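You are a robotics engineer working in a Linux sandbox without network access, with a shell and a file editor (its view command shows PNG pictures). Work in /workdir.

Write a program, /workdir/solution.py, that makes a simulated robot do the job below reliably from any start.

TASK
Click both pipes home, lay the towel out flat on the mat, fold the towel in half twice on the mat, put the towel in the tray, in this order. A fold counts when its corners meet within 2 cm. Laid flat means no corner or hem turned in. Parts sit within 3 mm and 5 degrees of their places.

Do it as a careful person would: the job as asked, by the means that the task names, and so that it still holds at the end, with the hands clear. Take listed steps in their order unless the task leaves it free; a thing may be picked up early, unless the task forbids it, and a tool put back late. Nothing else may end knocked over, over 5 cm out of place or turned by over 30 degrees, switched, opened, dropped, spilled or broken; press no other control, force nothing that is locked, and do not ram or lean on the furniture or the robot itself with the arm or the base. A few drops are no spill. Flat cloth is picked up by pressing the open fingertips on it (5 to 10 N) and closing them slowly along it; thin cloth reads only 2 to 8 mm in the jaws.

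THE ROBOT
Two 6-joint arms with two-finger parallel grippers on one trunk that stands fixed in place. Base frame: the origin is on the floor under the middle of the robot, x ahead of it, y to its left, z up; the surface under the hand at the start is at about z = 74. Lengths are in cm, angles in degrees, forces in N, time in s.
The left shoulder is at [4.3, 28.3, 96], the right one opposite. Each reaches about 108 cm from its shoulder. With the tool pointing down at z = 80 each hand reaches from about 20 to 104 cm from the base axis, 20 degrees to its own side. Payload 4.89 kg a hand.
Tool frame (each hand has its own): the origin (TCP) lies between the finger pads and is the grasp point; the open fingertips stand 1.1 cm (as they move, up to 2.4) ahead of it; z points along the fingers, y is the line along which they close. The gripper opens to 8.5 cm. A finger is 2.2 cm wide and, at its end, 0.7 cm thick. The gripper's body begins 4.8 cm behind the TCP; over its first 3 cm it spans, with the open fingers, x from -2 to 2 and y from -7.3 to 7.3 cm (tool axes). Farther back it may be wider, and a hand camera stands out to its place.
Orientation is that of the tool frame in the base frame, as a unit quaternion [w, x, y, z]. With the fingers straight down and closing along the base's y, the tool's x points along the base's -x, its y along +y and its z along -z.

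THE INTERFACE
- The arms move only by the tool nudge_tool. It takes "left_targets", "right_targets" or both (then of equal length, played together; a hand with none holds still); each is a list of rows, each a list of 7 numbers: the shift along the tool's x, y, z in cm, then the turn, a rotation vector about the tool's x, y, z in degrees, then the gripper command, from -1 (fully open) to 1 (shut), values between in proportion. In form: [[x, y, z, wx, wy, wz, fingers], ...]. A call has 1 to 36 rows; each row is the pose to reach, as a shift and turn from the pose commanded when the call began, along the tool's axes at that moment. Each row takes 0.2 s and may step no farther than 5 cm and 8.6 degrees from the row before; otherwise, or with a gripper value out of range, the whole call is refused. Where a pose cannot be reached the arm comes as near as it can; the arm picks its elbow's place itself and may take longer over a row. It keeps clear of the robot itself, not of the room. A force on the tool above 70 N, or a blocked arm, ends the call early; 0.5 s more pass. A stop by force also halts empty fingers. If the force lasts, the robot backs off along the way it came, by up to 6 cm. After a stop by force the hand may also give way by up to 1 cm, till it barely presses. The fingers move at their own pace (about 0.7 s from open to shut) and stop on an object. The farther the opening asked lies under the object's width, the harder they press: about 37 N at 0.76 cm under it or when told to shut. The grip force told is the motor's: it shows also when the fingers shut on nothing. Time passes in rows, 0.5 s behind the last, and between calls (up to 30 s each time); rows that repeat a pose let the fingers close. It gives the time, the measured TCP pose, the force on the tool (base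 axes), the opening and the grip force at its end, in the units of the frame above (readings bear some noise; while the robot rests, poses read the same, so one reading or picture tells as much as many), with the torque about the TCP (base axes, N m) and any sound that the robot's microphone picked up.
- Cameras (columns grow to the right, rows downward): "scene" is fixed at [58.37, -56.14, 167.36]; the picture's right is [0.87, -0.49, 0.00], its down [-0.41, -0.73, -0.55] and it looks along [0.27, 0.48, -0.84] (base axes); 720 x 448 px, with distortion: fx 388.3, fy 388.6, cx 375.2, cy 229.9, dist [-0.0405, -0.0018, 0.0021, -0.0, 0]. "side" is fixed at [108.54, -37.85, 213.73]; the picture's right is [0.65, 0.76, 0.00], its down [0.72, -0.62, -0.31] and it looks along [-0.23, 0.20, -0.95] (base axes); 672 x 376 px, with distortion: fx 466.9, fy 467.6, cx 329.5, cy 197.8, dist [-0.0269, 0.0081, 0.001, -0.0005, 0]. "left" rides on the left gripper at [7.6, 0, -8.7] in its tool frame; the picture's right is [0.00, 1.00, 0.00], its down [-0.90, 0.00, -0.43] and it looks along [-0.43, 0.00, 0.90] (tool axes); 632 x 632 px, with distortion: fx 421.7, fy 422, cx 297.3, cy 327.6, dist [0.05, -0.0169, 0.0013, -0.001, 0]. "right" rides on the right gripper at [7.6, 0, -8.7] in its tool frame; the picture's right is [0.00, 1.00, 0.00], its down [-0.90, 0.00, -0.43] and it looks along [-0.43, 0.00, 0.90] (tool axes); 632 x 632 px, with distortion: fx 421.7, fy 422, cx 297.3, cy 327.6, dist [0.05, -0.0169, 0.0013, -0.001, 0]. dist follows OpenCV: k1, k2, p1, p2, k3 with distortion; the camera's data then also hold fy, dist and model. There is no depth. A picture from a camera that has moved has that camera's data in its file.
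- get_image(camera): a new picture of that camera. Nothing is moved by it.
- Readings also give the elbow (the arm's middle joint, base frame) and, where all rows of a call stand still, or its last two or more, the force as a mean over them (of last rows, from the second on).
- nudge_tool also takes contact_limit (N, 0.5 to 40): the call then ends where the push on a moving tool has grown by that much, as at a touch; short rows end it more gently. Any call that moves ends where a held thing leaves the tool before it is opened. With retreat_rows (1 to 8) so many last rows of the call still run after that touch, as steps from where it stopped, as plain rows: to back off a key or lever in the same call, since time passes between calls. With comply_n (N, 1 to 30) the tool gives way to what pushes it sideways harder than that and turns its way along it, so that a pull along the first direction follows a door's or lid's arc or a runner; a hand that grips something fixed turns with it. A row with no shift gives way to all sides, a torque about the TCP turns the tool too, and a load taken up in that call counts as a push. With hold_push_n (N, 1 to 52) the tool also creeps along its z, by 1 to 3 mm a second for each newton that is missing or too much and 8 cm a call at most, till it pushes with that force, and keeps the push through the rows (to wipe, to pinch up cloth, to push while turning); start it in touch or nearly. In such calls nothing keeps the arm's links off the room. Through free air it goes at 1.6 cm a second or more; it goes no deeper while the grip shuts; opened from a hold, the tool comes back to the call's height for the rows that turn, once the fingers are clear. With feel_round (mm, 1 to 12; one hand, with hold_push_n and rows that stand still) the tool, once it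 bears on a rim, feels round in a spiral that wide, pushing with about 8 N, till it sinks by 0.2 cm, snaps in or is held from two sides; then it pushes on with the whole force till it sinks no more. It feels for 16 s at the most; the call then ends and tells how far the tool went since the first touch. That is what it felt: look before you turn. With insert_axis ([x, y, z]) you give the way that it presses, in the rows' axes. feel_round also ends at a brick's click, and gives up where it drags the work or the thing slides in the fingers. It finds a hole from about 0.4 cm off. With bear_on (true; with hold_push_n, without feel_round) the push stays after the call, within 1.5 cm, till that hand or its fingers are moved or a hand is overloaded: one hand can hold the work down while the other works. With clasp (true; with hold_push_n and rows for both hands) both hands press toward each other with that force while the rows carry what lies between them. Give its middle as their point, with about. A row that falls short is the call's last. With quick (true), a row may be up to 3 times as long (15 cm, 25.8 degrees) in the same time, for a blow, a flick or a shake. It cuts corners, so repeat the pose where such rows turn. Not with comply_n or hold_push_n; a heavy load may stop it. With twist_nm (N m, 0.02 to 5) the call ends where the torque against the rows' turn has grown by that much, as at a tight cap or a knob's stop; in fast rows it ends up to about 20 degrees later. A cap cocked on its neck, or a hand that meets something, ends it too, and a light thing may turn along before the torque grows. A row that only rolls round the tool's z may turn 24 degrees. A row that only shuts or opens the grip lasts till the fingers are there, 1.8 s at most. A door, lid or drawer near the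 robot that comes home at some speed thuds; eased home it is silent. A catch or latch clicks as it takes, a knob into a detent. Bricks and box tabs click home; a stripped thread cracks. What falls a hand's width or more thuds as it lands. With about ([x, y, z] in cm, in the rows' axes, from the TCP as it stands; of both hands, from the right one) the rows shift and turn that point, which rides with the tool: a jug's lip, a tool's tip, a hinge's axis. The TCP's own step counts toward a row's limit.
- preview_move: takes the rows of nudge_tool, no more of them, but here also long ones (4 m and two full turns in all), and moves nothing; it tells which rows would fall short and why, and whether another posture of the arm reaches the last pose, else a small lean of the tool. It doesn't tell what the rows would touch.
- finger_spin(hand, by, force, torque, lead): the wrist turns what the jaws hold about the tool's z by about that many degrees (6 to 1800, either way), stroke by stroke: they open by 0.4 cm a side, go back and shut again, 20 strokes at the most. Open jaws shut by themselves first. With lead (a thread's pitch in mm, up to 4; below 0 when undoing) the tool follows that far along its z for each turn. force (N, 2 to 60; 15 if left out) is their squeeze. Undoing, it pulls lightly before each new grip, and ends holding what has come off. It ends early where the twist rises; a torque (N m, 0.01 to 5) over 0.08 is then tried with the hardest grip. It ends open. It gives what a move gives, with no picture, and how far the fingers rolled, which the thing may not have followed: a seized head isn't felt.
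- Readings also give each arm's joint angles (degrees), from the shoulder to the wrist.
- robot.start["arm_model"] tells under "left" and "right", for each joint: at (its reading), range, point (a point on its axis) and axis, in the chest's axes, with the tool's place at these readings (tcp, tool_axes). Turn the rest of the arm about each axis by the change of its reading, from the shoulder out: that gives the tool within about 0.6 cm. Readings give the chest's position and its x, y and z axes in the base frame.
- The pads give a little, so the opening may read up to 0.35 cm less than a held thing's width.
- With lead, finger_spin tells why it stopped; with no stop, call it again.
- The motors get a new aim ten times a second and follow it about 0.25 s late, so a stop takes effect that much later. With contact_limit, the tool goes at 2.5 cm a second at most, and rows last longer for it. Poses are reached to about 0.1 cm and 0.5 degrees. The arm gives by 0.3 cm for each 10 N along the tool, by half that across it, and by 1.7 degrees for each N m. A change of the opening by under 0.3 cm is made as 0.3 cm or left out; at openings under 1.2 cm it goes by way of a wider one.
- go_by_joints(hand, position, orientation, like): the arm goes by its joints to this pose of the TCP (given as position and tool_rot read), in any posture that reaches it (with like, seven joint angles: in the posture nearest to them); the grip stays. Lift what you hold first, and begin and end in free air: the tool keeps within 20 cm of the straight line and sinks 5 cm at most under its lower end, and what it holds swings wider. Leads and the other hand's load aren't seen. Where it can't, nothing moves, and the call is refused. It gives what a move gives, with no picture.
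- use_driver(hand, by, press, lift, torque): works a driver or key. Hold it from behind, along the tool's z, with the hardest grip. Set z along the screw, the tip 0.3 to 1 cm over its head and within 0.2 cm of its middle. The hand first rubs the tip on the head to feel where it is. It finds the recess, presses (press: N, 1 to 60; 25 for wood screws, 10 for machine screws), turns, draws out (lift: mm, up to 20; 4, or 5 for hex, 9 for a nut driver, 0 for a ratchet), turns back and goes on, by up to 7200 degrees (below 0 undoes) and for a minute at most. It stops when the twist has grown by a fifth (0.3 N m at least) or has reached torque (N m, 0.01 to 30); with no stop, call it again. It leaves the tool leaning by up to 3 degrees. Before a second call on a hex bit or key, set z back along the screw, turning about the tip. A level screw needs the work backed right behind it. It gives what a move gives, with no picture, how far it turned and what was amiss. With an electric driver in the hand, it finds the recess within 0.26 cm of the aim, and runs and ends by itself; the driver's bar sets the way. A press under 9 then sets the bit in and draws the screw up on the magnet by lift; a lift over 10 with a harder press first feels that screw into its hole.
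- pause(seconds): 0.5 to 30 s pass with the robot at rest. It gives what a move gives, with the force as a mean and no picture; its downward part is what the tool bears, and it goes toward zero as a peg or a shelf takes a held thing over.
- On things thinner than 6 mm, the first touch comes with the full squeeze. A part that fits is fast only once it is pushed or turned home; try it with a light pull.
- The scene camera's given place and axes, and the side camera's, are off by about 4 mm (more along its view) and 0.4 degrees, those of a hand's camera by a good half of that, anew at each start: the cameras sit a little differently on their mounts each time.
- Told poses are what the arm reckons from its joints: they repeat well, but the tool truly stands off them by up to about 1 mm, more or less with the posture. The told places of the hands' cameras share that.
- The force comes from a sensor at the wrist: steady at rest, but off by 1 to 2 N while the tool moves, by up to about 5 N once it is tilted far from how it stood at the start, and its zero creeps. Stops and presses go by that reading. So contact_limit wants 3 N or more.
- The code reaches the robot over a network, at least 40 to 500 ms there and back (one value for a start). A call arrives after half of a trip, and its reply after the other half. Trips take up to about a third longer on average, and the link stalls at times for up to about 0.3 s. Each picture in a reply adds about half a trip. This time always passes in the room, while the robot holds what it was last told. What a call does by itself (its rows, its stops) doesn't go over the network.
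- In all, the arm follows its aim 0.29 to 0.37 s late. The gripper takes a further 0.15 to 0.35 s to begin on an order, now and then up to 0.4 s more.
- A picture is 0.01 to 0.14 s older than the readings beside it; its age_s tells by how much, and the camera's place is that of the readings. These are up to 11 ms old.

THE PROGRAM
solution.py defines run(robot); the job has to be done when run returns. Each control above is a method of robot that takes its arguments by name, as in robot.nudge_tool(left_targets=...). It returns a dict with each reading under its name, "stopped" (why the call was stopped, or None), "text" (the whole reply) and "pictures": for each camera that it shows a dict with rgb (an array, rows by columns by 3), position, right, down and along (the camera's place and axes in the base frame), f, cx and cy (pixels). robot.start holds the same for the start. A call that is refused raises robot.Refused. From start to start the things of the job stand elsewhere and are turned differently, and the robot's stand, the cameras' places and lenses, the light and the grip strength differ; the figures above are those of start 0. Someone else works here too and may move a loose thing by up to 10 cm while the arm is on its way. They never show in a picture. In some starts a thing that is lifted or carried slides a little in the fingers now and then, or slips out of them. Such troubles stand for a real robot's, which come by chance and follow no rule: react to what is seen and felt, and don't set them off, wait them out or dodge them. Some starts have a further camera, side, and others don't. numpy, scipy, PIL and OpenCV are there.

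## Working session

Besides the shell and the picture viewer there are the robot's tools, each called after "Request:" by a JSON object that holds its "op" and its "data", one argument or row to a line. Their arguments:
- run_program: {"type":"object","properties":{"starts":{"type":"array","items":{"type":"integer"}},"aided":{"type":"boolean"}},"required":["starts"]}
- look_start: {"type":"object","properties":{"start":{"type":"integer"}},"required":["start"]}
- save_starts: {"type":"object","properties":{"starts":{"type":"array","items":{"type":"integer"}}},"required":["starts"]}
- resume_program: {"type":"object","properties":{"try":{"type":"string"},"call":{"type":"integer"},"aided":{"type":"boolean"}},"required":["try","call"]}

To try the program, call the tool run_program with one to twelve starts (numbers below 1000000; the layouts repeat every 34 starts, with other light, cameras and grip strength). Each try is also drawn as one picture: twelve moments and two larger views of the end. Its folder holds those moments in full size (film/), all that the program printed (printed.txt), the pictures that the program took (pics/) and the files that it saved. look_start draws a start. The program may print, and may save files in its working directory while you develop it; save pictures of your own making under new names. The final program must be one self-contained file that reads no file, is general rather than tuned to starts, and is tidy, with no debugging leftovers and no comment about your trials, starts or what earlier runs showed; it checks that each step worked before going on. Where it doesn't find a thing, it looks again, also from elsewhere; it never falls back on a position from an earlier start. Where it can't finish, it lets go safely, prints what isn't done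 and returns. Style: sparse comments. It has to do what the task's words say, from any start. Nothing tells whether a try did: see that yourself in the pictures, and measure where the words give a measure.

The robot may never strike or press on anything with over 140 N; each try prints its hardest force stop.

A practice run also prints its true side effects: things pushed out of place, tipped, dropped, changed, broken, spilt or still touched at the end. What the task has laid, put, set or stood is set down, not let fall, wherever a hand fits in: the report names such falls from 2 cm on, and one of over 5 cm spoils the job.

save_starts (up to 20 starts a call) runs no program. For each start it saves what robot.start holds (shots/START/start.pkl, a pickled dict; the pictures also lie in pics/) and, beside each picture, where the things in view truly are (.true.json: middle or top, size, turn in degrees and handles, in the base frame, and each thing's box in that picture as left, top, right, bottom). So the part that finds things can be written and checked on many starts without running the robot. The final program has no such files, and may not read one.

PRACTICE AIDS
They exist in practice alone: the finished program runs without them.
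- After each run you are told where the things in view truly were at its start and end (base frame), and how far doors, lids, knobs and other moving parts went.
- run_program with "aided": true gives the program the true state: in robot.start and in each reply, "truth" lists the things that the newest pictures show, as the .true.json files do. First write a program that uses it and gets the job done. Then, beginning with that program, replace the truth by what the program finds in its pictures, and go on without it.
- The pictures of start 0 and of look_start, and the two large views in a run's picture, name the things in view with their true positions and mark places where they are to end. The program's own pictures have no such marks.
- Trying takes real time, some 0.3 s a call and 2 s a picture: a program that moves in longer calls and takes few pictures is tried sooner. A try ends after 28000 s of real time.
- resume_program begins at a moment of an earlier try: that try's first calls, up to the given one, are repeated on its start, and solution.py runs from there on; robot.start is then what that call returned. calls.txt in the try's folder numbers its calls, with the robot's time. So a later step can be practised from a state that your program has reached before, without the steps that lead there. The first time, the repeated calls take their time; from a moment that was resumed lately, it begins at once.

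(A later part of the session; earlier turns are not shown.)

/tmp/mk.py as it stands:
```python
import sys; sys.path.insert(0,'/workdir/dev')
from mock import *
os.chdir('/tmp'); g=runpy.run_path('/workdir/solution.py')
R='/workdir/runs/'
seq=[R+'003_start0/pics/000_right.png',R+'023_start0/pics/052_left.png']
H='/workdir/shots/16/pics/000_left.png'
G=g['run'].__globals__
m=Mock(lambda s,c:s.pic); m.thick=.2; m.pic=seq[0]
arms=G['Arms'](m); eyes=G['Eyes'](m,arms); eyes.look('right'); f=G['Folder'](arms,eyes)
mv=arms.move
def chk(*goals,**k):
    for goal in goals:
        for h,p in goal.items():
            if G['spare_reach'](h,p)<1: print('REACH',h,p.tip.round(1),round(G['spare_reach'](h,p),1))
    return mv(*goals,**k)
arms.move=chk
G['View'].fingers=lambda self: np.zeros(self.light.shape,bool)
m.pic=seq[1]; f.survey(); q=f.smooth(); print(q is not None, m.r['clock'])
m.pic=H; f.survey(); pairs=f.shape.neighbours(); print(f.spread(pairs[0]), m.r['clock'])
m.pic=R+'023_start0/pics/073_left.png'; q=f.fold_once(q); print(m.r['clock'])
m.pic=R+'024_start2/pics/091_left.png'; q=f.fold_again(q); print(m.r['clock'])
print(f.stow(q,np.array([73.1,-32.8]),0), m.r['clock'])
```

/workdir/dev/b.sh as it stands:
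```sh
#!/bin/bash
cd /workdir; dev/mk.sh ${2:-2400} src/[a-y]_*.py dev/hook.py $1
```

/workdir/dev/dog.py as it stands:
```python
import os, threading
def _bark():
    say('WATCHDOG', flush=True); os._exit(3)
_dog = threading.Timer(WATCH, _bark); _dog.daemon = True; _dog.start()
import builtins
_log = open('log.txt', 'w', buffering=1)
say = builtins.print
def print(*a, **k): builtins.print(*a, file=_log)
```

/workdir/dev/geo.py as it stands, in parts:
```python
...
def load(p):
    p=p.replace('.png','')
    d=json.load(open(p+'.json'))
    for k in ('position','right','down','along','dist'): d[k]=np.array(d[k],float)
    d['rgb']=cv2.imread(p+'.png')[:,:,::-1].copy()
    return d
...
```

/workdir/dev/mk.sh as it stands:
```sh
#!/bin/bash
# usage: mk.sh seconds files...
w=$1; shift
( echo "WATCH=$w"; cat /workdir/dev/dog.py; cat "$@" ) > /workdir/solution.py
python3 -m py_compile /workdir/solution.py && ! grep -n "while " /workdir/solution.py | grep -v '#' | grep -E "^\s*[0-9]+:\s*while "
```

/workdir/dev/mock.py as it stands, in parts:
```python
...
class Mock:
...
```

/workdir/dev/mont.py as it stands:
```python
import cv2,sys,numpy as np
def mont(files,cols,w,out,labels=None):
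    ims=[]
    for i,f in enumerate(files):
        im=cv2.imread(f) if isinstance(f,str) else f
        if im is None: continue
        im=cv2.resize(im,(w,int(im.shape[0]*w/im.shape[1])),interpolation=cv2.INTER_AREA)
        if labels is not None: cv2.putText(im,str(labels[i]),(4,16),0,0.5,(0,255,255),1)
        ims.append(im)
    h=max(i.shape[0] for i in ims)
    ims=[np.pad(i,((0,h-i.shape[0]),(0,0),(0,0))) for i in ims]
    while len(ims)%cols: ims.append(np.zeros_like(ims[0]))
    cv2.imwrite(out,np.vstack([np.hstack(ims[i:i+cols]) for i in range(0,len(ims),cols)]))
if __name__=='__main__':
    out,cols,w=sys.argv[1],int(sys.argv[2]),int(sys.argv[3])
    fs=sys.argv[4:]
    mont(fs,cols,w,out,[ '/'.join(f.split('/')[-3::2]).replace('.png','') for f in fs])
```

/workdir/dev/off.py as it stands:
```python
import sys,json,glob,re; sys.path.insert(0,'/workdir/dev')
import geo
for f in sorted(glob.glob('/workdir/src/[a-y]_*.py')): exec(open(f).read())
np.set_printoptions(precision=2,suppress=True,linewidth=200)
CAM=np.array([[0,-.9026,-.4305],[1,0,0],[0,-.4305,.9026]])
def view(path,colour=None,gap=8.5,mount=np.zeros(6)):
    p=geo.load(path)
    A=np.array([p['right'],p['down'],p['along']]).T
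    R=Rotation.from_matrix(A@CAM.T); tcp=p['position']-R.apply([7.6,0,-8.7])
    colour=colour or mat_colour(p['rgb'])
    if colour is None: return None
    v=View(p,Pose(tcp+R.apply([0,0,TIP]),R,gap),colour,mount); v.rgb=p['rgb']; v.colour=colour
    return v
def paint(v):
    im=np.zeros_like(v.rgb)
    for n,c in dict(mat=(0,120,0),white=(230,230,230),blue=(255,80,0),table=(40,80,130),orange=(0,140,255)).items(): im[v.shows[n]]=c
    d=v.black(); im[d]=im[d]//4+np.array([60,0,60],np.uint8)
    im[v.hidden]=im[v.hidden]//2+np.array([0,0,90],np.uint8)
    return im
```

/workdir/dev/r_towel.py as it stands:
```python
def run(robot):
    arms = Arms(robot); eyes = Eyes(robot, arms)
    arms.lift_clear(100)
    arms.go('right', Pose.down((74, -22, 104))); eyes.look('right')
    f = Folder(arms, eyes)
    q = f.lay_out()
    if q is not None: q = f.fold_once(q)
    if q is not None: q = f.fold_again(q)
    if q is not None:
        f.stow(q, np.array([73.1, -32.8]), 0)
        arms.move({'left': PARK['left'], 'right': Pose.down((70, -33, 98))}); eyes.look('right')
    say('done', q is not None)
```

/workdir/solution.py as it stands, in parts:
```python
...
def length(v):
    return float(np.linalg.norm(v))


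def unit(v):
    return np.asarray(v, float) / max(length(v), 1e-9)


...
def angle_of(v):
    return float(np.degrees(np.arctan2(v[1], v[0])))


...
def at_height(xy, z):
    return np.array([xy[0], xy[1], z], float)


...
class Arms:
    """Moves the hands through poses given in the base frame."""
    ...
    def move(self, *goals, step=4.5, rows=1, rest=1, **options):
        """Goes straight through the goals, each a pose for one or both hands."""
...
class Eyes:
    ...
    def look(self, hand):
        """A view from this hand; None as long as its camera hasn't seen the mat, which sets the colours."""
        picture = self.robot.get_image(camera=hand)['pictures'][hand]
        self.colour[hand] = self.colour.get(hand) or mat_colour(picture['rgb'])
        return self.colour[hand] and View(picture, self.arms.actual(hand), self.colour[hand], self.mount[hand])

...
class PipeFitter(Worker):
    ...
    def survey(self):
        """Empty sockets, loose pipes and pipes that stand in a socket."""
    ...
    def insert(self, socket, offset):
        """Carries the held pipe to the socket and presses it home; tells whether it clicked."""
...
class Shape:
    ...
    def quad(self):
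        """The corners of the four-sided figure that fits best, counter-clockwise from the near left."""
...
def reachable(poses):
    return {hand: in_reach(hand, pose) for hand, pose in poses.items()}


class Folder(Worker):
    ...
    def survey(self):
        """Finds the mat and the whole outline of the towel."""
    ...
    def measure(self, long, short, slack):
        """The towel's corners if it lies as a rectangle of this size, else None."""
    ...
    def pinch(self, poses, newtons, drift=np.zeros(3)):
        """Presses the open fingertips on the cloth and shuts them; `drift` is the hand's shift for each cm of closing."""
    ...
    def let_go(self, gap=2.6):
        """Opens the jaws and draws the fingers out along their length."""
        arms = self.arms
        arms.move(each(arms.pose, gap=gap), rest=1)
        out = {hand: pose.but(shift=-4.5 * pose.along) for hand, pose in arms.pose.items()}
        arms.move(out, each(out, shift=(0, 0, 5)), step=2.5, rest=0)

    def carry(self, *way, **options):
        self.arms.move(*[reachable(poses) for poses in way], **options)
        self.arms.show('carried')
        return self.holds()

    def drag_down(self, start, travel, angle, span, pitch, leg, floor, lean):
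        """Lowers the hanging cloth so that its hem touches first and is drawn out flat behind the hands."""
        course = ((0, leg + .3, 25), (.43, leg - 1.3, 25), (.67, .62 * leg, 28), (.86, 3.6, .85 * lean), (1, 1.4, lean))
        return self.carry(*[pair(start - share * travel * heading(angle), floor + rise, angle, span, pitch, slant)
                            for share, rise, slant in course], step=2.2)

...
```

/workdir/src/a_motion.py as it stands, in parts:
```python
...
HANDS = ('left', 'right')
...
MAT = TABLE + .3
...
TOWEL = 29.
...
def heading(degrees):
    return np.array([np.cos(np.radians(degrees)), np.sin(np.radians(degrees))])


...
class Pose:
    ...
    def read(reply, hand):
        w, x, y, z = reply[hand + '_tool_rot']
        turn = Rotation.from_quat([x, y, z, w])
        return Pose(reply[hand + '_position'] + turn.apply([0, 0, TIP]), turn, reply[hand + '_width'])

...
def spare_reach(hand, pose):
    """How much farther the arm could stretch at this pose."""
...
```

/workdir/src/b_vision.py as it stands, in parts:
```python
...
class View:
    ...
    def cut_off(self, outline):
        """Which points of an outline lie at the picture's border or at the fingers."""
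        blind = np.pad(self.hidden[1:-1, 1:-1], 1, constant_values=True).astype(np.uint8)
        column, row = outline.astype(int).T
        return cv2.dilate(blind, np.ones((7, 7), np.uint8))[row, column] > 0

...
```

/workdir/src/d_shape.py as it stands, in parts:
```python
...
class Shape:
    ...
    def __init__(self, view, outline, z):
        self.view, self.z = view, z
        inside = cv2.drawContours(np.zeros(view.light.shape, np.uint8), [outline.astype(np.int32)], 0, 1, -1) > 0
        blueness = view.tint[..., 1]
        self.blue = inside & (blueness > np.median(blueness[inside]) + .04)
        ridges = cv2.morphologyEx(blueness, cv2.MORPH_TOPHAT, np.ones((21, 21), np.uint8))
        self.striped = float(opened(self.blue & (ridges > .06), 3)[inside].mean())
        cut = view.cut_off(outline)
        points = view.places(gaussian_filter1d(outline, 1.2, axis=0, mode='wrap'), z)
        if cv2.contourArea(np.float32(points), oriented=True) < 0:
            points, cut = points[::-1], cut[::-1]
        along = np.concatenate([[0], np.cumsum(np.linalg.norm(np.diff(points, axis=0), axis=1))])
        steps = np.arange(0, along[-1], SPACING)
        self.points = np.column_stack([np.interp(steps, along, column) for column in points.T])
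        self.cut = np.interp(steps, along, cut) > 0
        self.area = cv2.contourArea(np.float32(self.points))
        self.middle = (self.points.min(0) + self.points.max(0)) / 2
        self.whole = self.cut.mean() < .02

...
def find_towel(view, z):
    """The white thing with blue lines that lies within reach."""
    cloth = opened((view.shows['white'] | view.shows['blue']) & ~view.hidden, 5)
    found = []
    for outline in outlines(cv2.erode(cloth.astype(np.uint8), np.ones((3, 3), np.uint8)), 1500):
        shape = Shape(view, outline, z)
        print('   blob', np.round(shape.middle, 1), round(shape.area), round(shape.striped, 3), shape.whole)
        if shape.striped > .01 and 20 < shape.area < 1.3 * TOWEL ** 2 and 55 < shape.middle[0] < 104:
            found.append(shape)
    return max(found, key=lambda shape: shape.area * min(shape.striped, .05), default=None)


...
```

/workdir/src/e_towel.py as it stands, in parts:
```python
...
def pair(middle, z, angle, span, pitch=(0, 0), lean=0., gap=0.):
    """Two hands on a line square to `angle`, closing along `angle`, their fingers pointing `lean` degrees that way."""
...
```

View /workdir/dev/m.png

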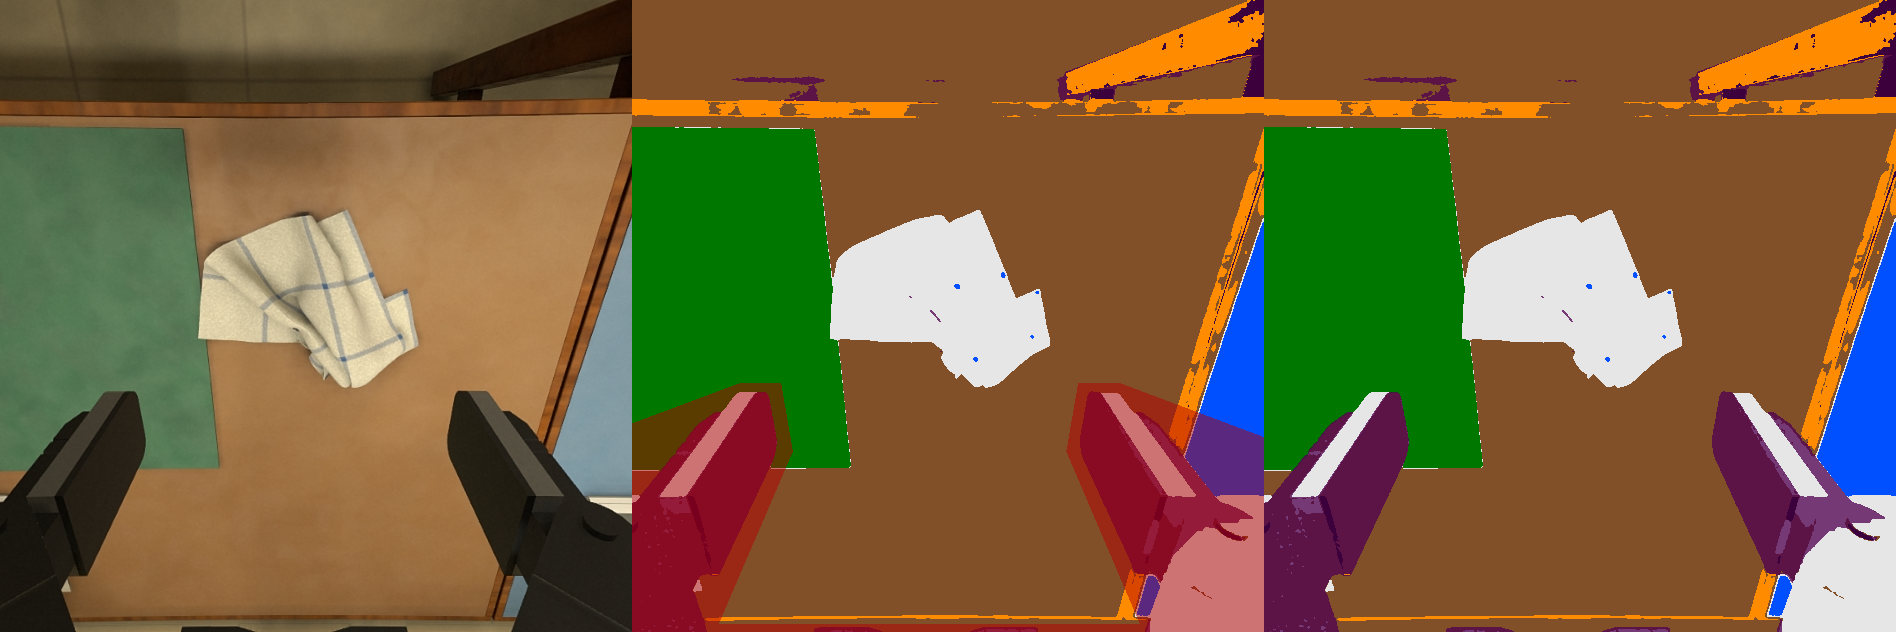

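```bash
cd /workdir; python3 - <<'E'
p='src/d_shape.py'; s=open(p).read()
s=s.replace("""        cut = view.cut_off(outline)
        points = view""","""        self.white = float(view.shows['white'][inside].mean())
        cut = view.cut_off(outline)
        points = view""")
s=s.replace("""        if shape.striped > .01 and 20 < shape.area < 1.3 * TOWEL ** 2 and 55 < shape.middle[0] < 104:
            found.append(shape)
    return max(found, key=lambda shape: shape.area * min(shape.striped, .05), default=None)""","""        if shape.striped > .015 and shape.white > .7 and 20 < shape.area < 1.3 * TOWEL ** 2 and 55 < shape.middle[0] < 104:
            found.append(shape)
    return max(found, key=lambda shape: shape.area ** .5 * shape.striped, default=None)""")
s=s.replace("round(shape.striped, 3), shape.whole)","round(shape.striped, 3), round(shape.white, 2), shape.whole)")
open(p,'w').write(s)
E
dev/b.sh dev/r_towel.py 3000; python3 /tmp/mk.py 2>&1 | tail -18; grep -v blob /tmp/log.txt | cut -c1-200 | tail -40
```

```text
True 31.1
True 93.2
121.1
150.0
True 174.2
measure [[64.5, 16.2], [64.7, -13.3], [93.4, -11.5], [93.5, 17.1]] sides [29.5 28.8 28.5 29. ] diag 40.0 41.9 strays [0.4 0.2] area 838
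stretched t 11.2 | l [65.06, 15.66, 73.4] F[0.0, 0.0, 0.0] w0.2 | r [92.87, -10.97, 73.4] F[0.0, 0.0, 0.0] w0.2  
measure [[64.5, 16.2], [64.7, -13.3], [93.4, -11.5], [93.5, 17.1]] sides [29.5 28.8 28.5 29. ] diag 40.0 41.9 strays [0.4 0.2] area 838
stretched t 25.6 | l [65.06, 15.66, 73.4] F[0.0, 0.0, 0.0] w0.2 | r [92.87, -10.97, 73.4] F[0.0, 0.0, 0.0] w0.2  
measure [[64.5, 16.2], [64.7, -13.3], [93.4, -11.5], [93.5, 17.1]] sides [29.5 28.8 28.5 29. ] diag 40.0 41.9 strays [0.4 0.2] area 838
measure [[64.5, 16.2], [64.7, -13.3], [93.4, -11.5], [93.5, 17.1]] sides [29.5 28.8 28.5 29. ] diag 40.0 41.9 strays [0.4 0.2] area 838
   pair [79.7 20.9] [80.5 44.8] hem 29 wind 215 doubt 4 23 rank 11
   pair [79.7 20.9] [74.2 42.9] hem 36 wind 277 doubt 4 9 rank 0
   pair [80.5 44.8] [66.2 36.4] hem 19 wind 156 doubt 23 1 rank 5
   pair [74.2 42.9] [66.2 36.4] hem 12 wind 74 doubt 9 1 rank 16
   pair [66.2 36.4] [79.7 20.9] hem 24 wind 115 doubt 1 4 rank 33
 corner right [79.7 20.9] (array([79.6, 21. ]), 88, {'left': np.float64(12.100000000000001), 'right': np.float64(9.600000000000001)})
pinched t 49.4 | r [77.71, 23.0, 74.8] F[0.0, 0.0, 0.0] w0.2  
 corner left [66.2 36.4] (array([66.2, 36.4]), 26, {'left': np.float64(3.8000000000000003), 'right': np.float64(10.4)})
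taut t 61.0 | l [67.77, 36.03, 73.1] F[0.0, 0.0, 0.0] w0.2 | r [77.99, 11.03, 78.0] F[0.0, 0.0, 0.0] w0.2  
 corner left [66.2 36.4] (array([66.2, 36.4]), 26, {'left': np.float64(3.8000000000000003), 'right': np.float64(10.4)})
pinched t 72.2 | l [68.51, 35.27, 74.8] F[0.0, 0.0, 0.0] w0.2 | r [77.23, 12.88, 76.5] F[0.0, 0.0, 0.0] w0.2  
carried t 76.5  
span 26.5
carried t 82.5  
carried t 87.0 | l [67.42, 14.79, 75.4] F[0.0, 0.0, 0.0] w0.2 | r [67.42, -11.71, 75.4] F[0.0, 0.0, 0.0] w0.2  
pinched t 105.2 | l [79.03, 14.62, 75.0] F[0.0, 0.0, 0.0] w0.2 | r [79.05, -10.4, 75.0] F[0.0, 0.0, 0.0] w0.2  
carried t 109.7 | l [95.9, 2.25, 89.8] F[0.0, 0.0, 0.0] w0.2 | r [78.2, -15.44, 89.8] F[0.0, 0.0, 0.0] w0.2  
carried t 113.6 | l [81.05, 17.1, 75.7] F[0.0, 0.0, 0.0] w0.2 | r [63.36, -0.59, 75.7] F[0.0, 0.0, 0.0] w0.2  
measure [[61.2, -3.1], [71.0, -13.6], [92.5, 7.5], [81.9, 17.6]] sides [14.3 30.1 14.6 29.3] diag 33.1 33.0 strays [0.4 0.2] area 430
pinched t 135.3 | l [73.14, 5.67, 75.0] F[0.0, 0.0, 0.0] w0.2 | r [80.16, -1.42, 75.0] F[0.0, 0.0, 0.0] w0.2  
carried t 139.4 | l [90.42, 6.52, 88.8] F[0.0, 0.0, 0.0] w0.2 | r [90.42, -3.45, 88.8] F[0.0, 0.0, 0.0] w0.2  
carried t 143.3 | l [69.42, 6.52, 75.7] F[0.0, 0.0, 0.0] w0.2 | r [69.42, -3.45, 75.7] F[0.0, 0.0, 0.0] w0.2  
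measure [[68.3, 8.8], [67.7, -5.8], [82.7, -6.4], [82.5, 8.7]] sides [14.5 15.  15.1 14.2] diag 20.9 20.8 strays [0.6 0.4] area 216
pinched t 161.6 | l [70.12, 6.19, 75.0] F[0.0, 0.0, 0.0] w0.2 | r [69.67, -3.35, 75.0] F[0.0, 0.0, 0.0] w0.2  
carried t 167.9 | l [81.6, -28.03, 92.3] F[0.0, 0.0, 0.0] w0.2 | r [81.6, -37.57, 92.3] F[0.0, 0.0, 0.0] w0.2  
carried t 171.6 | l [67.1, -28.03, 76.0] F[0.0, 0.0, 0.0] w0.2 | r [67.1, -37.57, 76.0] F[0.0, 0.0, 0.0] w0.2  
```

Request:
{"op": "run_program", "data": {
  "starts": [0,1],
  "aided": true
}}

```text
start 0: the program ran to its end; ended at 168 s after 75 calls; force stops 0; side effects: none; picture: runs/029_start0/film.png
truly, at the start (base frame, cm): overflow pipe middle [94.2, -23.0, 76.6], turned 177.0 degrees; overflow pipe middle [93.8, -30.0, 76.6], turned 177.0 degrees; towel middle [77.6, 34.7, 75.7], its own corners [[74.4, 43.0, 74.1], [81.9, 38.4, 74.1], [79.9, 20.9, 74.5], [66.4, 36.3, 74.2]], 32% lying open; mat top [79.0, 1.7, 74.3], turned -90.0 degrees; wet tray top [73.1, -32.8, 74.4], turned -90.0 degrees; tray middle [76.0, -32.8, 75.4], turned -90.0 degrees; pipe holder middle [94.0, -26.5, 74.8], turned -93.0 degrees
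truly, at the end (base frame, cm): overflow pipe middle [94.2, -23.0, 76.6], turned 177.0 degrees; overflow pipe middle [93.8, -30.0, 76.6], turned 177.0 degrees; towel middle [74.8, 2.6, 75.0], its own corners [[82.7, -4.0, 74.6], [79.4, -5.6, 74.4], [83.1, -1.8, 74.4], [83.3, 0.0, 76.4]], 28% lying open; mat top [79.0, 1.7, 74.3], turned -90.0 degrees; wet tray top [73.1, -32.8, 74.4], turned -90.0 degrees; tray middle [76.0, -32.8, 75.4], turned -90.0 degrees; pipe holder middle [94.0, -26.5, 74.8], turned -93.0 degrees
done False

start 1: the program ran to its end; ended at 233 s after 96 calls; force stops 0; side effects: none; picture: runs/029_start1/film.png
truly, at the start (base frame, cm): overflow pipe middle [95.8, -28.2, 76.6], turned 179.0 degrees; overflow pipe middle [95.7, -35.2, 76.6], turned 179.0 degrees; towel middle [77.6, 34.7, 75.7], its own corners [[74.4, 43.0, 74.1], [81.9, 38.4, 74.1], [79.9, 20.9, 74.5], [66.4, 36.3, 74.2]], 32% lying open; mat top [79.0, 1.7, 74.3], turned -90.0 degrees; wet tray top [73.1, -32.8, 74.4], turned -90.0 degrees; tray middle [76.0, -32.8, 75.4], turned -90.0 degrees
truly, at the end (base frame, cm): overflow pipe middle [95.8, -28.2, 76.6], turned 179.0 degrees; overflow pipe middle [95.7, -35.2, 76.6], turned 179.0 degrees; towel middle [73.1, -31.8, 75.6], its own corners [[78.2, -41.6, 74.7], [79.3, -36.5, 74.5], [79.3, -33.5, 75.4], [82.3, -32.2, 74.6]], 26% lying open; mat top [79.0, 1.7, 74.3], turned -90.0 degrees; wet tray top [73.1, -32.8, 74.4], turned -90.0 degrees; tray middle [76.0, -32.8, 75.4], turned -90.0 degrees; pipe holder middle [95.8, -31.7, 74.8], turned -91.0 degrees
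done True
```

```bash
cd /workdir; for s in 0 1; do echo == $s; grep -v -e blob -e '   pair' runs/029_start$s/log.txt | sed 's/np.float64//g' | cut -c1-220; done; python3 dev/mont.py dev/m.png 5 380 $(ls runs/029_start0/pics/*.png | grep -v /000_ | tail -n +4) $(ls runs/029_start1/pics/*.png | grep -v /000_| tail -n +7)
```

```text
== 0
      TRUTH 3.5 overflow pipe ([94.2, -23.0, 76.6], 0, 177.0) ; overflow pipe ([93.8, -30.0, 76.6], 0, 177.0) ; towel ([[74.4, 43.0, 74.1], [81.9, 38.4, 74.1], [79.9, 20.9, 74.5], [66.4, 36.3, 74.2]], 'top', 79.9, 'D', [
measure [[66.1, 45.2], [68.4, 24.0], [78.1, 20.4], [86.7, 41.9]] sides [21.3 10.3 23.1 20.8] diag 27.5 25.5 strays [8.2 1.7] area 275
 corner right [80.1 20.8] (array([80.3, 20.8]), 84, {'left': (12.4), 'right': (9.4)})
pinched t 32.8 | r [78.51, 22.76, 76.09] F[1.4, -0.4, -0.2] w0.19  
      TRUTH 34.6 towel ([[74.4, 43.0, 74.1], [81.9, 38.4, 74.1], [78.4, 21.2, 75.6], [66.4, 36.3, 74.2]], 'top', 79.8, 'D', [8.8, 17.6, 19.3, 10.4, 22.2, 15.6])
 corner left [66.5 36.3] (array([66.6, 36.3]), 26, {'left': (3.8000000000000003), 'right': (10.5)})
taut t 45.3 | l [68.23, 35.88, 74.14] F[1.0, -2.4, 6.9] w0.0 | r [77.73, 12.7, 77.93] F[0.0, 1.2, 0.5] w0.19  stopped in row 14 (right hand): the force on the tool changed by as much as was asked; the commanded pose now 
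      TRUTH 49.7 towel ([[76.9, 42.3, 74.1], [82.4, 36.7, 74.1], [76.8, 13.0, 76.0], [66.5, 36.2, 74.2]], 'top', 79.1, 'D', [7.8, 24.4, 25.4, 12.1, 29.4, 15.9])
 corner left [66.6 36.3] (array([66.7, 36.2]), 27, {'left': (13.8), 'right': (12.100000000000001)})
pinched t 60.1 | l [68.96, 35.14, 75.78] F[-0.2, -0.5, -1.2] w0.17 | r [76.95, 14.58, 76.33] F[1.1, -0.7, 0.8] w0.19  
carried t 65.4  
span 23.3
carried t 70.7  
carried t 75.2 | l [67.45, 13.26, 75.43] F[0.2, -0.1, -0.6] w0.17 | r [67.58, -9.99, 75.46] F[1.3, -0.5, -0.7] w0.19  
      TRUTH 85.3 towel ([[94.1, 18.5, 74.7], [94.9, -10.5, 74.4], [65.9, -12.1, 74.4], [65.2, 16.1, 74.4]], 'top', 75.5, 'D', [29.0, 29.0, 28.2, 29.0, 41.6, 39.9])
measure [[64.9, 16.0], [66.3, -12.9], [94.9, -10.9], [94.2, 18.0]] sides [28.9 28.7 28.9 29.3] diag 40.2 41.6 strays [0.7 0.3] area 833
stretched t 94.8 | l [65.68, 15.38, 74.46] F[0.8, -1.4, 3.3] w0.0 | r [94.27, -10.26, 74.57] F[0.3, 0.2, 2.9] w0.0  
      TRUTH 100.6 towel ([[94.0, 18.6, 74.7], [95.5, -10.7, 74.4], [65.9, -12.5, 74.4], [64.6, 16.4, 74.4]], 'top', 75.4, 'D', [29.3, 29.7, 28.9, 29.5, 41.9, 41.1])
measure [[64.7, 16.2], [66.3, -13.0], [95.2, -11.1], [93.8, 18.0]] sides [29.3 29.1 29.1 29.2] diag 40.9 41.5 strays [0.5 0.2] area 850
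measure [[64.7, 16.2], [66.3, -13.0], [95.2, -11.1], [93.8, 18.0]] sides [29.3 29.1 29.1 29.2] diag 40.9 41.5 strays [0.5 0.2] area 850
pinched t 115.6 | l [79.39, 15.17, 75.63] F[-0.1, -0.3, -0.9] w0.24 | r [80.67, -10.03, 75.66] F[0.8, -0.5, -0.4] w0.24  
carried t 120.2 | l [96.04, 2.25, 89.7] F[-1.2, -0.9, -1.0] w0.19 | r [78.22, -15.49, 89.82] F[0.4, -0.3, -0.5] w0.24  
carried t 124.2 | l [81.19, 17.16, 75.74] F[-0.4, -1.8, -0.8] w0.19 | r [63.33, -0.7, 75.62] F[0.1, -0.7, -0.9] w0.24  
      TRUTH 132.5 towel ([[92.4, 9.4, 75.3], [71.7, -11.0, 74.9], [71.1, -11.4, 75.0], [91.9, 9.3, 74.9]], 'top', 75.5, 'D', [29.1, 0.7, 29.3, 0.6, 29.8, 28.6])
measure [[60.8, -1.2], [71.2, -11.5], [92.3, 9.3], [82.0, 19.5]] sides [14.6 29.7 14.6 29.6] diag 33.2 32.9 strays [0.2 0.3] area 433
pinched t 152.2 | l [73.05, 7.62, 75.82] F[-0.4, -1.3, -0.7] w0.36 | r [80.16, 0.36, 75.73] F[0.1, -0.4, -0.4] w1.03  
carried t 156.4 | l [90.51, 6.63, 88.74] F[-0.7, -1.0, -0.4] w0.36 | r [90.43, -3.44, 88.76] F[0.5, -0.6, 0.1] w1.03  
carried t 160.4 | l [69.38, 6.63, 75.79] F[-0.8, -2.3, -0.7] w0.36 | r [69.44, -3.49, 75.72] F[1.4, -0.3, -0.6] w1.03  
      TRUTH 167.7 towel ([[82.7, -4.0, 74.6], [79.4, -5.6, 74.4], [83.1, -1.8, 74.4], [83.3, 0.0, 76.4]], 'top', 77.1, 'D', [3.7, 5.3, 2.7, 4.4, 2.2, 7.1])
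measure [[66.9, 8.4], [66.8, -6.3], [83.4, -4.0], [81.7, 11.1]] sides [14.7 16.7 15.1 15. ] diag 20.6 22.8 strays [0.8 1. ] area 239
== 1
      TRUTH 3.4 overflow pipe ([95.8, -28.2, 76.6], 0, 179.0) ; overflow pipe ([95.7, -35.2, 76.6], 0, 179.0) ; towel ([[74.4, 43.0, 74.1], [81.9, 38.4, 74.1], [79.9, 20.9, 74.5], [66.4, 36.3, 74.2]], 'top', 79.9, 'D', [
measure [[66.1, 45.8], [68.5, 24.0], [78.1, 20.5], [86.8, 41.7]] sides [21.9 10.2 22.9 21.1] diag 28.0 25.5 strays [8.7 1.7] area 275
 corner right [80.  20.8] (array([80.4, 20.9]), 85, {'left': (12.100000000000001), 'right': (9.200000000000001)})
pinched t 28.4 | r [78.66, 22.94, 75.99] F[-0.8, 0.1, 1.4] w0.21  
      TRUTH 30.5 towel ([[74.4, 42.9, 74.1], [81.9, 38.4, 74.1], [78.6, 21.3, 75.8], [66.4, 36.3, 74.2]], 'top', 79.8, 'D', [8.7, 17.5, 19.4, 10.4, 22.1, 15.6])
 corner left [66.6 36.3] (array([66.5, 36.4]), 26, {'left': (3.9000000000000004), 'right': (10.5)})
taut t 42.6 | l [68.12, 35.87, 74.1] F[1.4, -3.0, 7.6] w0.0 | r [77.48, 12.97, 78.01] F[-0.9, 1.4, 1.3] w0.21  stopped in row 13 (right hand): the force on the tool changed by as much as was asked; the commanded pose now
      TRUTH 46.8 towel ([[76.8, 42.3, 74.1], [82.5, 36.7, 74.1], [76.7, 13.1, 76.3], [66.4, 36.1, 74.3]], 'top', 79.3, 'D', [8.0, 24.4, 25.3, 12.1, 29.3, 16.1])
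 corner left [66.5 36.4] (array([66.6, 36.2]), 26, {'left': (13.700000000000001), 'right': (12.0)})
pinched t 63.6 | l [68.87, 34.99, 75.78] F[1.3, -2.3, 0.0] w0.21 | r [76.77, 14.84, 76.51] F[-1.4, 1.8, 1.6] w0.21  
carried t 68.2  
span 22.2
carried t 73.4  
carried t 78.2 | l [67.44, 12.92, 75.45] F[0.5, -0.8, -0.5] w0.21 | r [67.6, -9.37, 75.39] F[0.8, -0.1, -1.3] w0.21  
      TRUTH 89.6 towel ([[93.5, 19.2, 74.7], [94.3, -9.2, 74.4], [65.4, -11.0, 74.5], [65.4, 16.8, 74.4]], 'top', 76.2, 'D', [28.4, 29.0, 27.8, 28.2, 41.3, 38.9])
measure [[64.5, 17.4], [65.7, -12.2], [94.1, -9.5], [93.7, 19.0]] sides [29.7 28.6 28.5 29.3] diag 40.1 41.9 strays [1.4 0.1] area 831
stretched t 100.2 | l [65.07, 16.83, 74.42] F[1.4, -1.1, 4.1] w0.0 | r [93.54, -9.12, 74.55] F[-0.3, 0.9, 4.3] w0.0  
      TRUTH 106.5 towel ([[93.5, 19.3, 74.7], [94.8, -9.7, 74.4], [65.3, -11.2, 74.5], [64.4, 17.5, 74.4]], 'top', 75.5, 'D', [29.0, 29.5, 28.7, 29.2, 41.5, 40.8])
measure [[64.2, 17.4], [65.6, -12.1], [94.6, -10.0], [93.5, 19.0]] sides [29.6 29.1 29.  29.4] diag 40.9 41.8 strays [1.  0.2] area 851
stretched t 116.8 | l [65.04, 16.68, 74.39] F[1.1, -1.7, 3.8] w0.0 | r [93.73, -9.1, 74.57] F[-0.4, 0.8, 3.6] w0.0  
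      TRUTH 123.2 towel ([[93.5, 19.3, 74.7], [95.1, -9.8, 74.4], [65.5, -11.6, 74.4], [64.2, 17.6, 74.4]], 'top', 75.2, 'D', [29.1, 29.7, 29.2, 29.4, 41.7, 41.3])
measure [[64.1, 17.5], [65.6, -12.1], [95.0, -10.1], [93.4, 19.0]] sides [29.7 29.4 29.2 29.4] diag 41.4 41.8 strays [0.7 0.3] area 863
measure [[64.1, 17.5], [65.6, -12.1], [95.0, -10.1], [93.4, 19.0]] sides [29.7 29.4 29.2 29.4] diag 41.4 41.8 strays [0.7 0.3] area 863
pinched t 139.1 | l [78.81, 16.26, 75.59] F[-0.3, -0.4, -0.8] w0.24 | r [80.25, -9.16, 75.68] F[0.4, 0.1, -0.4] w0.24  
carried t 144.1 | l [96.13, 2.63, 89.96] F[-0.1, -0.4, -1.7] w0.24 | r [78.13, -15.38, 89.86] F[1.6, 0.1, -1.9] w0.24  
carried t 148.3 | l [81.33, 17.44, 75.82] F[1.3, -1.3, -1.8] w0.24 | r [63.32, -0.54, 75.65] F[1.9, 0.6, -3.4] w0.24  
      TRUTH 157.1 towel ([[92.4, 9.6, 74.9], [71.7, -10.9, 75.3], [71.1, -11.0, 75.1], [92.0, 9.8, 74.5]], 'top', 75.4, 'D', [29.1, 0.6, 29.5, 0.6, 29.6, 29.0])
measure [[60.8, -0.9], [71.3, -11.2], [92.3, 9.5], [82.1, 19.9]] sides [14.7 29.4 14.6 29.8] diag 33.2 32.9 strays [0.3 0.3] area 434
pinched t 183.5 | l [73.14, 7.94, 75.75] F[0.9, -0.6, -2.0] w0.99 | r [80.37, 0.61, 75.7] F[-0.4, 0.0, 0.4] w0.81  
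carried t 187.9 | l [90.46, 6.96, 88.79] F[0.2, -1.4, -1.8] w0.72 | r [90.55, -3.46, 88.8] F[0.0, 0.4, -0.8] w0.72  
carried t 192.1 | l [69.48, 6.83, 75.8] F[0.8, -1.4, -1.0] w0.72 | r [69.48, -3.5, 75.72] F[0.4, 0.0, -1.1] w0.72  
      TRUTH 200.2 towel ([[81.4, -7.2, 75.0], [79.9, -6.0, 74.4], [82.4, -4.9, 74.4], [82.0, -6.7, 74.7]], 'top', 76.9, 'D', [2.0, 2.7, 1.9, 0.8, 2.6, 2.2])
measure [[68.6, 9.2], [66.9, -5.4], [82.0, -7.2], [83.7, 8.5]] sides [14.6 15.2 15.9 15.1] diag 21.2 21.8 strays [1.1 0.3] area 228
pinched t 214.1 | l [70.18, 6.4, 76.05] F[0.7, -0.3, -2.0] w0.69 | r [69.11, -3.12, 76.32] F[-0.1, 0.3, 0.2] w0.15  
carried t 220.7 | l [81.65, -27.97, 92.38] F[1.2, -0.2, -2.0] w0.69 | r [81.7, -37.59, 92.23] F[0.9, 0.3, -1.2] w0.15  
carried t 224.8 | l [67.07, -27.95, 76.13] F[1.1, -0.8, -1.8] w0.69 | r [67.22, -37.6, 76.04] F[0.7, 0.0, -1.3] w0.15  
      TRUTH 232.7 towel ([[78.2, -41.6, 74.7], [79.3, -36.5, 74.5], [79.3, -33.5, 75.4], [82.3, -32.2, 74.6]], 'top', 77.8, 'D', [5.2, 3.1, 3.4, 10.3, 8.2, 5.2])
```

View /workdir/dev/m.png

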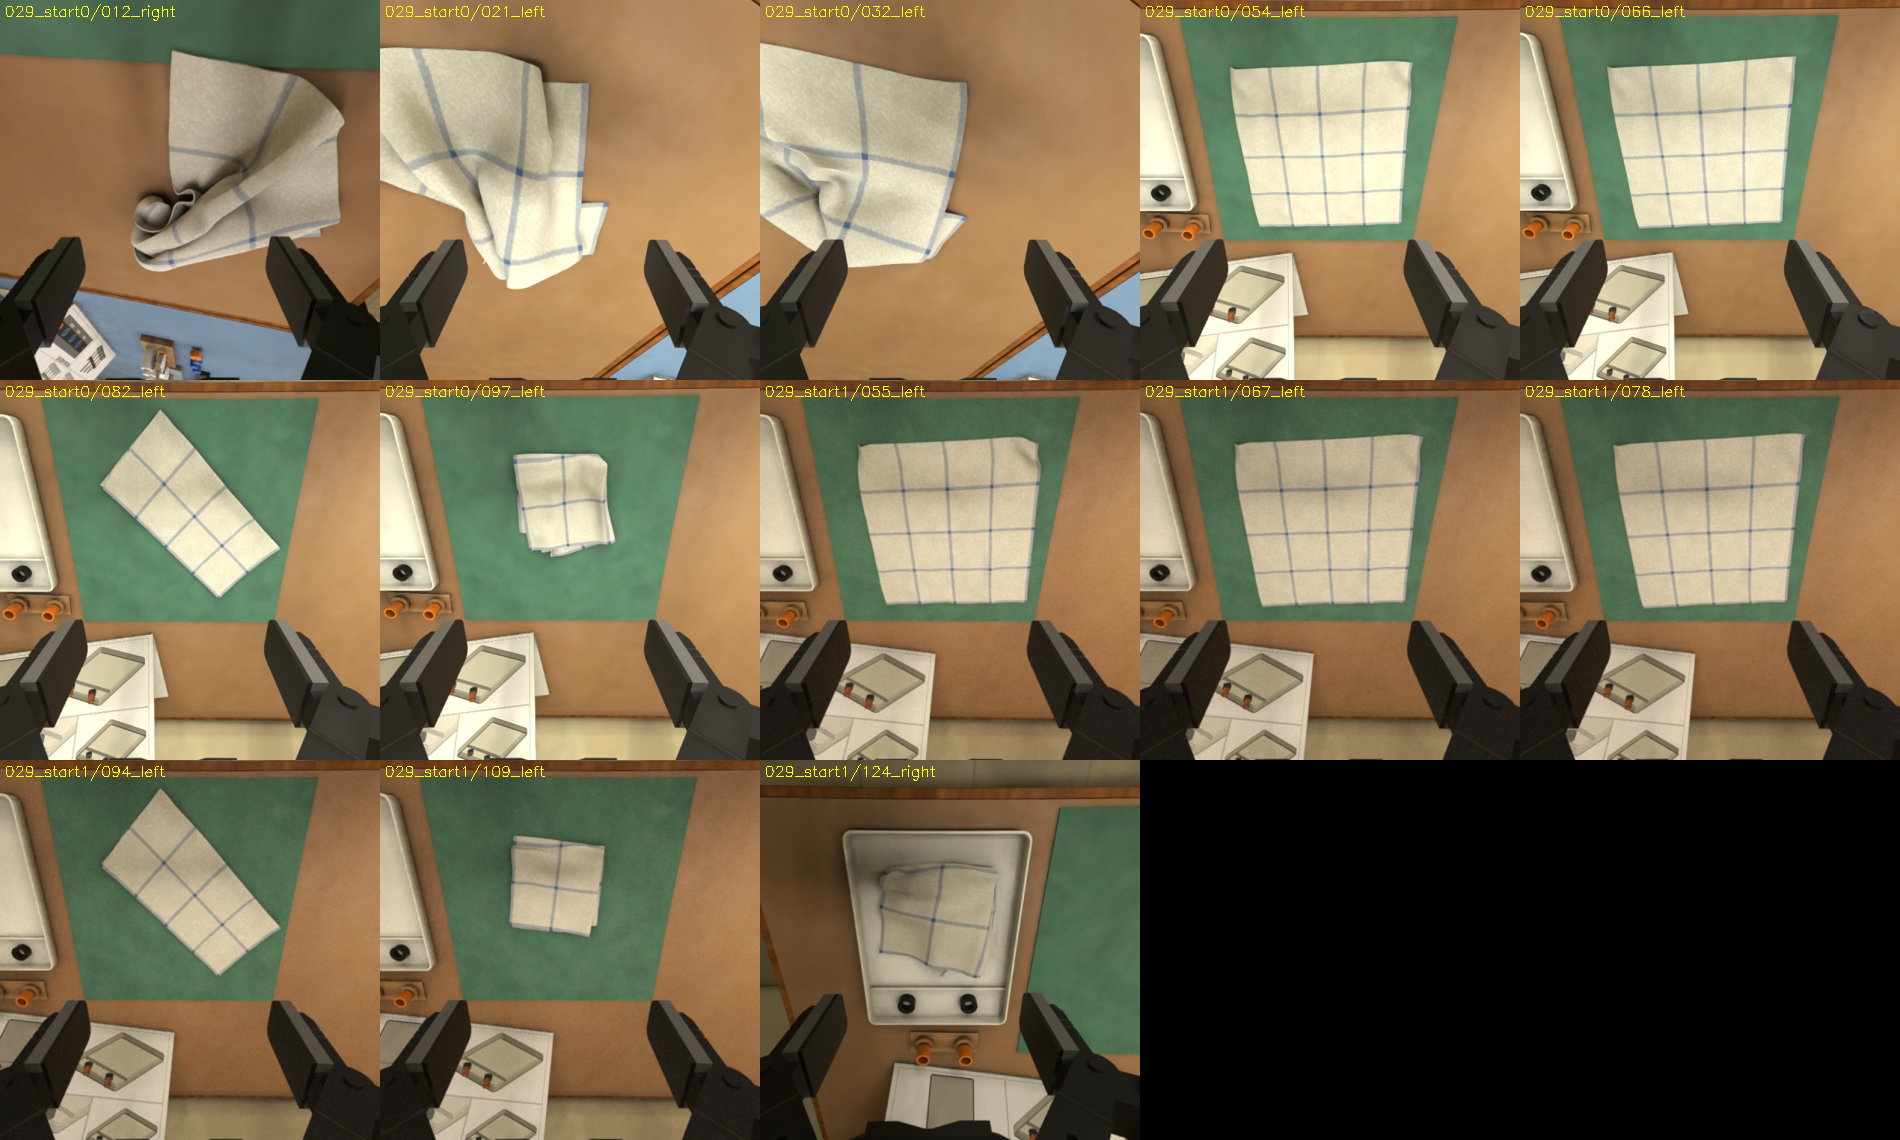

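```bash
cd /workdir; sed -n 58,70p runs/029_start0/calls.txt | cut -c1-150; sed -n 66,78p runs/029_start1/calls.txt | cut -c1-150; grep -n "def tr\|def truth" -A12 dev/lib2.py | head -40; python3 - <<'E'
import json
t=json.load(open('/workdir/shots/0/pics/000_left.true.json'))
print([x for x in (t if isinstance(t,list) else t['things']) if x['name']=='towel'])
E
```

```text
58 120.2 s nudge_tool
59 124.2 s nudge_tool
60 126.0 s nudge_tool
61 127.5 s nudge_tool
62 132.5 s nudge_tool
63 132.6 s get_image
64 137.1 s nudge_tool
65 138.7 s nudge_tool
66 140.6 s nudge_tool
67 142.7 s nudge_tool
68 150.8 s nudge_tool
69 152.2 s nudge_tool
70 156.4 s nudge_tool
66 139.1 s nudge_tool
67 144.1 s nudge_tool
68 148.3 s nudge_tool
69 150.1 s nudge_tool
70 151.9 s nudge_tool
71 157.1 s nudge_tool
72 157.4 s get_image
73 162.2 s nudge_tool
74 164.0 s nudge_tool
75 166.2 s nudge_tool
76 167.7 s nudge_tool
77 181.9 s nudge_tool
78 183.5 s nudge_tool
[{'name': 'towel', 'centre': [77.6, 34.7, 75.7], 'corners': [[70.8, 22.8, 76.1], [79.9, 20.9, 74.5], [81.1, 44.8, 74.1], [66.4, 36.3, 74.2]], 'top_z': 79.9, 'own_corners': [[74.4, 43.0, 74.1], [81.9, 38.4, 74.1], [79.9, 20.9, 74.5], [66.4, 36.3, 74.2]], 'lies_open': 0.32, 'box': [298, 185, 564, 407]}]
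```

```bash
cd /workdir; sed -n 46,53p runs/029_start0/calls.txt | cut -c1-150; cat > /tmp/t1.py <<'E'
exec(open('/workdir/dev/off.py').read())
for a in (-90,-75):
  for C in ((76,2),(76,6),(76,9)):
    C=np.array(C,float); way=heading(a); end=C-5.5*way; start=end+21*way
    out=[]
    for share,rise,slant in ((0,15.5,25),(0,12.8,25),(.43,11.2,25),(.67,7.7,28),(.86,3.6,38),(1,1.4,45)):
        P=pair(start-share*21*way,MAT+rise,a,25,(0,0),slant)
        out.append([round(spare_reach(h,P[h]),1) for h in HANDS])
    u=heading(a+90); P=pair(C+13.5*u,MAT,a+90,10.6,(15,15),-5); P2=pair(C+13.5*u,MAT+12,a+90,18,(10,10),0)
    print(a,C,start.round(1),np.array(out).T.tolist(),[round(spare_reach(h,P[h]),1) for h in HANDS],[round(spare_reach(h,P2[h]),1) for h in HANDS])
E
python3 /tmp/t1.py
```

```text
46 93.1 s nudge_tool
47 94.8 s nudge_tool
48 96.2 s nudge_tool
49 97.4 s nudge_tool
50 100.6 s nudge_tool
51 100.7 s get_image
52 104.2 s nudge_tool
53 105.8 s nudge_tool
-90 [76.  2.] [ 76.  -13.5] [[-2.7, -2.2, 2.0, 4.8, 7.6, 8.8], [19.7, 20.5, 15.3, 11.7, 6.2, 1.7]] [2.4, 1.1] [3.5, 2.2]
-90 [76.  6.] [76.  -9.5] [[-0.9, -0.4, 3.4, 6.0, 8.5, 9.4], [17.3, 18.1, 12.6, 8.8, 3.0, -1.6]] [3.6, -0.4] [4.6, 0.8]
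-90 [76.  9.] [76.  -6.5] [[0.4, 0.9, 4.4, 6.8, 9.0, 9.8], [15.5, 16.2, 10.5, 6.6, 0.7, -4.0]] [4.3, -1.6] [5.3, -0.4]
-75 [76.  2.] [ 80. -13.] [[-1.8, -1.3, 4.6, 8.8, 13.2, 15.5], [20.7, 21.4, 18.6, 16.5, 12.8, 9.4]] [7.1, -3.1] [8.2, -2.1]
-75 [76.  6.] [80. -9.] [[-0.1, 0.4, 6.1, 10.0, 14.1, 16.2], [18.5, 19.2, 15.9, 13.6, 9.6, 6.1]] [8.2, -4.6] [9.2, -3.6]
-75 [76.  9.] [80. -6.] [[1.1, 1.6, 7.0, 10.8, 14.7, 16.6], [16.7, 17.4, 13.9, 11.4, 7.2, 3.6]] [8.8, -5.9] [9.8, -4.9]
```

```bash
cd /workdir; cat > dev/x_common.py <<'E'
COL={}
def setup(robot):
    arms = Arms(robot); eyes = Eyes(robot, arms)
    f = Folder(arms, eyes); f.survey()
    eyes.colour['right'] = eyes.colour['left']
    return arms, eyes, f
def snap(eyes, *hands):
    for h in hands: eyes.look(h)
def fold1(f, quad, lay_angle=-90, C=(76, 2)):
    arms = f.arms
    left, right = (quad[0] + quad[3]) / 2, (quad[1] + quad[2]) / 2
    middle, angle, span, gap = (left + right) / 2, angle_of(left - right) - 90, length(left - right) - 4, 4
    arms.move(pair(middle, 88, angle, span + 8, (10, 10), 0, gap), rest=0)
    if not f.pinch(pair(middle, MAT + .1, angle, span, (0, 0), 0, gap), 7): return None
    span = length(arms.pose['left'].tip - arms.pose['right'].tip)
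    leg = TOWEL / 2 - gap / 2
    start, top = np.array(C) + 15.5 * heading(lay_angle), MAT + leg + 3
    turning = [pair(middle + share * (start - middle), top, angle + share * (lay_angle - angle), span, (0, 0), 25 * share) for share in (0, .25, .5, .75, 1)]
    f.carry(*turning, step=2.2, rest=2); f.drag_down(start, 21, lay_angle, span, (0, 0), leg, MAT, 45)
    f.let_go(1.5)
    f.survey()
    return f.measure(TOWEL, TOWEL / 2, 1.8)
def fold2(f, q, d=2., out=.6, N=5, lean=5, pitch=(15, 20), H=8, rel=2., extra=0, inset=2.):
    arms, eyes = f.arms, f.eyes
    near, far = (q[0] + q[1]) / 2, (q[2] + q[3]) / 2
    u = unit(far - near); a = angle_of(u)
    af = angle_of(q[3] - q[2]) - 90; uf = heading(af)
    span = length(q[3] - q[2]) - 2 * inset; gap = d + out
    poses = pair(far + (out - gap / 2) * uf, MAT + .1, af, span, pitch, -lean, gap)
    arms.move(reachable(pair(far, 88, af, span + 8, pitch, -lean, gap)), rest=0)
    f.pinch(poses, N, at_height(-uf / 2, 0))
    snap(eyes, 'left', 'right')
    L = length(far - near); span = length(arms.pose['left'].tip - arms.pose['right'].tip)
    an = angle_of(q[0] - q[1]) - 90
    P = lambda s, z, ln, ang: pair(near + s * u, MAT + z, ang, span, pitch, ln)
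    f.carry(P(L - d - 4, H * .6, -10, af), P(L / 2, H, 10, a), step=2)
    snap(eyes, 'left')
    f.carry(P(d + 5, H * .6, 35, an), P(d + extra, 1.5, 45, an), step=1.5)
    snap(eyes, 'left', 'right')
    f.let_go(rel)
    f.survey()
    return f.measure(TOWEL / 2, TOWEL / 2, 2)
E
cat > dev/x1.py <<'E'
def run(robot):
    arms, eyes, f = setup(robot)
    q = fold1(f, f.measure(TOWEL, TOWEL, 2))
    q = fold2(f, q)
E
cat > dev/x.sh <<'E'
#!/bin/bash
cd /workdir; dev/mk.sh ${2:-1500} src/[a-y]_*.py dev/hook.py dev/x_common.py $1
E
cat > dev/l.sh <<'E'
#!/bin/bash
# usage: l.sh [n last runs] [cols] [width] [skip pics]
n=${1:-1}; pics=""
for d in $(ls -d /workdir/runs/* | tail -$n); do echo "== $d"; grep -v -e blob -e '   pair' -e '^carried' $d/log.txt | sed -e 's/np.float64//g' -e 's/overflow pipe ([^)]*) ; //g' -e 's/ ; mat (.*//' | cut -c1-200; pics="$pics $(ls $d/pics/*.png | grep -v /000_ | tail -n +$((${4:-0}+1)))"; done
python3 /workdir/dev/mont.py /workdir/dev/m.png ${2:-4} ${3:-400} $pics
E
chmod +x dev/x.sh dev/l.sh; dev/x.sh dev/x1.py; cat > /tmp/mk2.py <<'E'
import sys; sys.path.insert(0,'/workdir/dev')
from mock import *
os.chdir('/tmp'); g=runpy.run_path('/workdir/solution.py')
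G=g['run'].__globals__
m=Mock(lambda s,c:'/workdir/runs/029_start0/pics/066_left.png'); m.thick=.2
G['View'].fingers=lambda self: np.zeros(self.light.shape,bool)
G['Folder'].measure=lambda s,a,b,c: np.array([[61,9.],[61,-5],[90,-5],[90,9]]) if a!=b else np.array([[65,16.],[65,-13],[94,-13],[94,16]]) if a>20 else np.array([[61,9.],[61,-5],[75.5,-5],[75.5,9]])
g['run'](m); print('ok',m.r['clock'])
E
python3 /tmp/mk2.py
```

```text
ok 55.7
```

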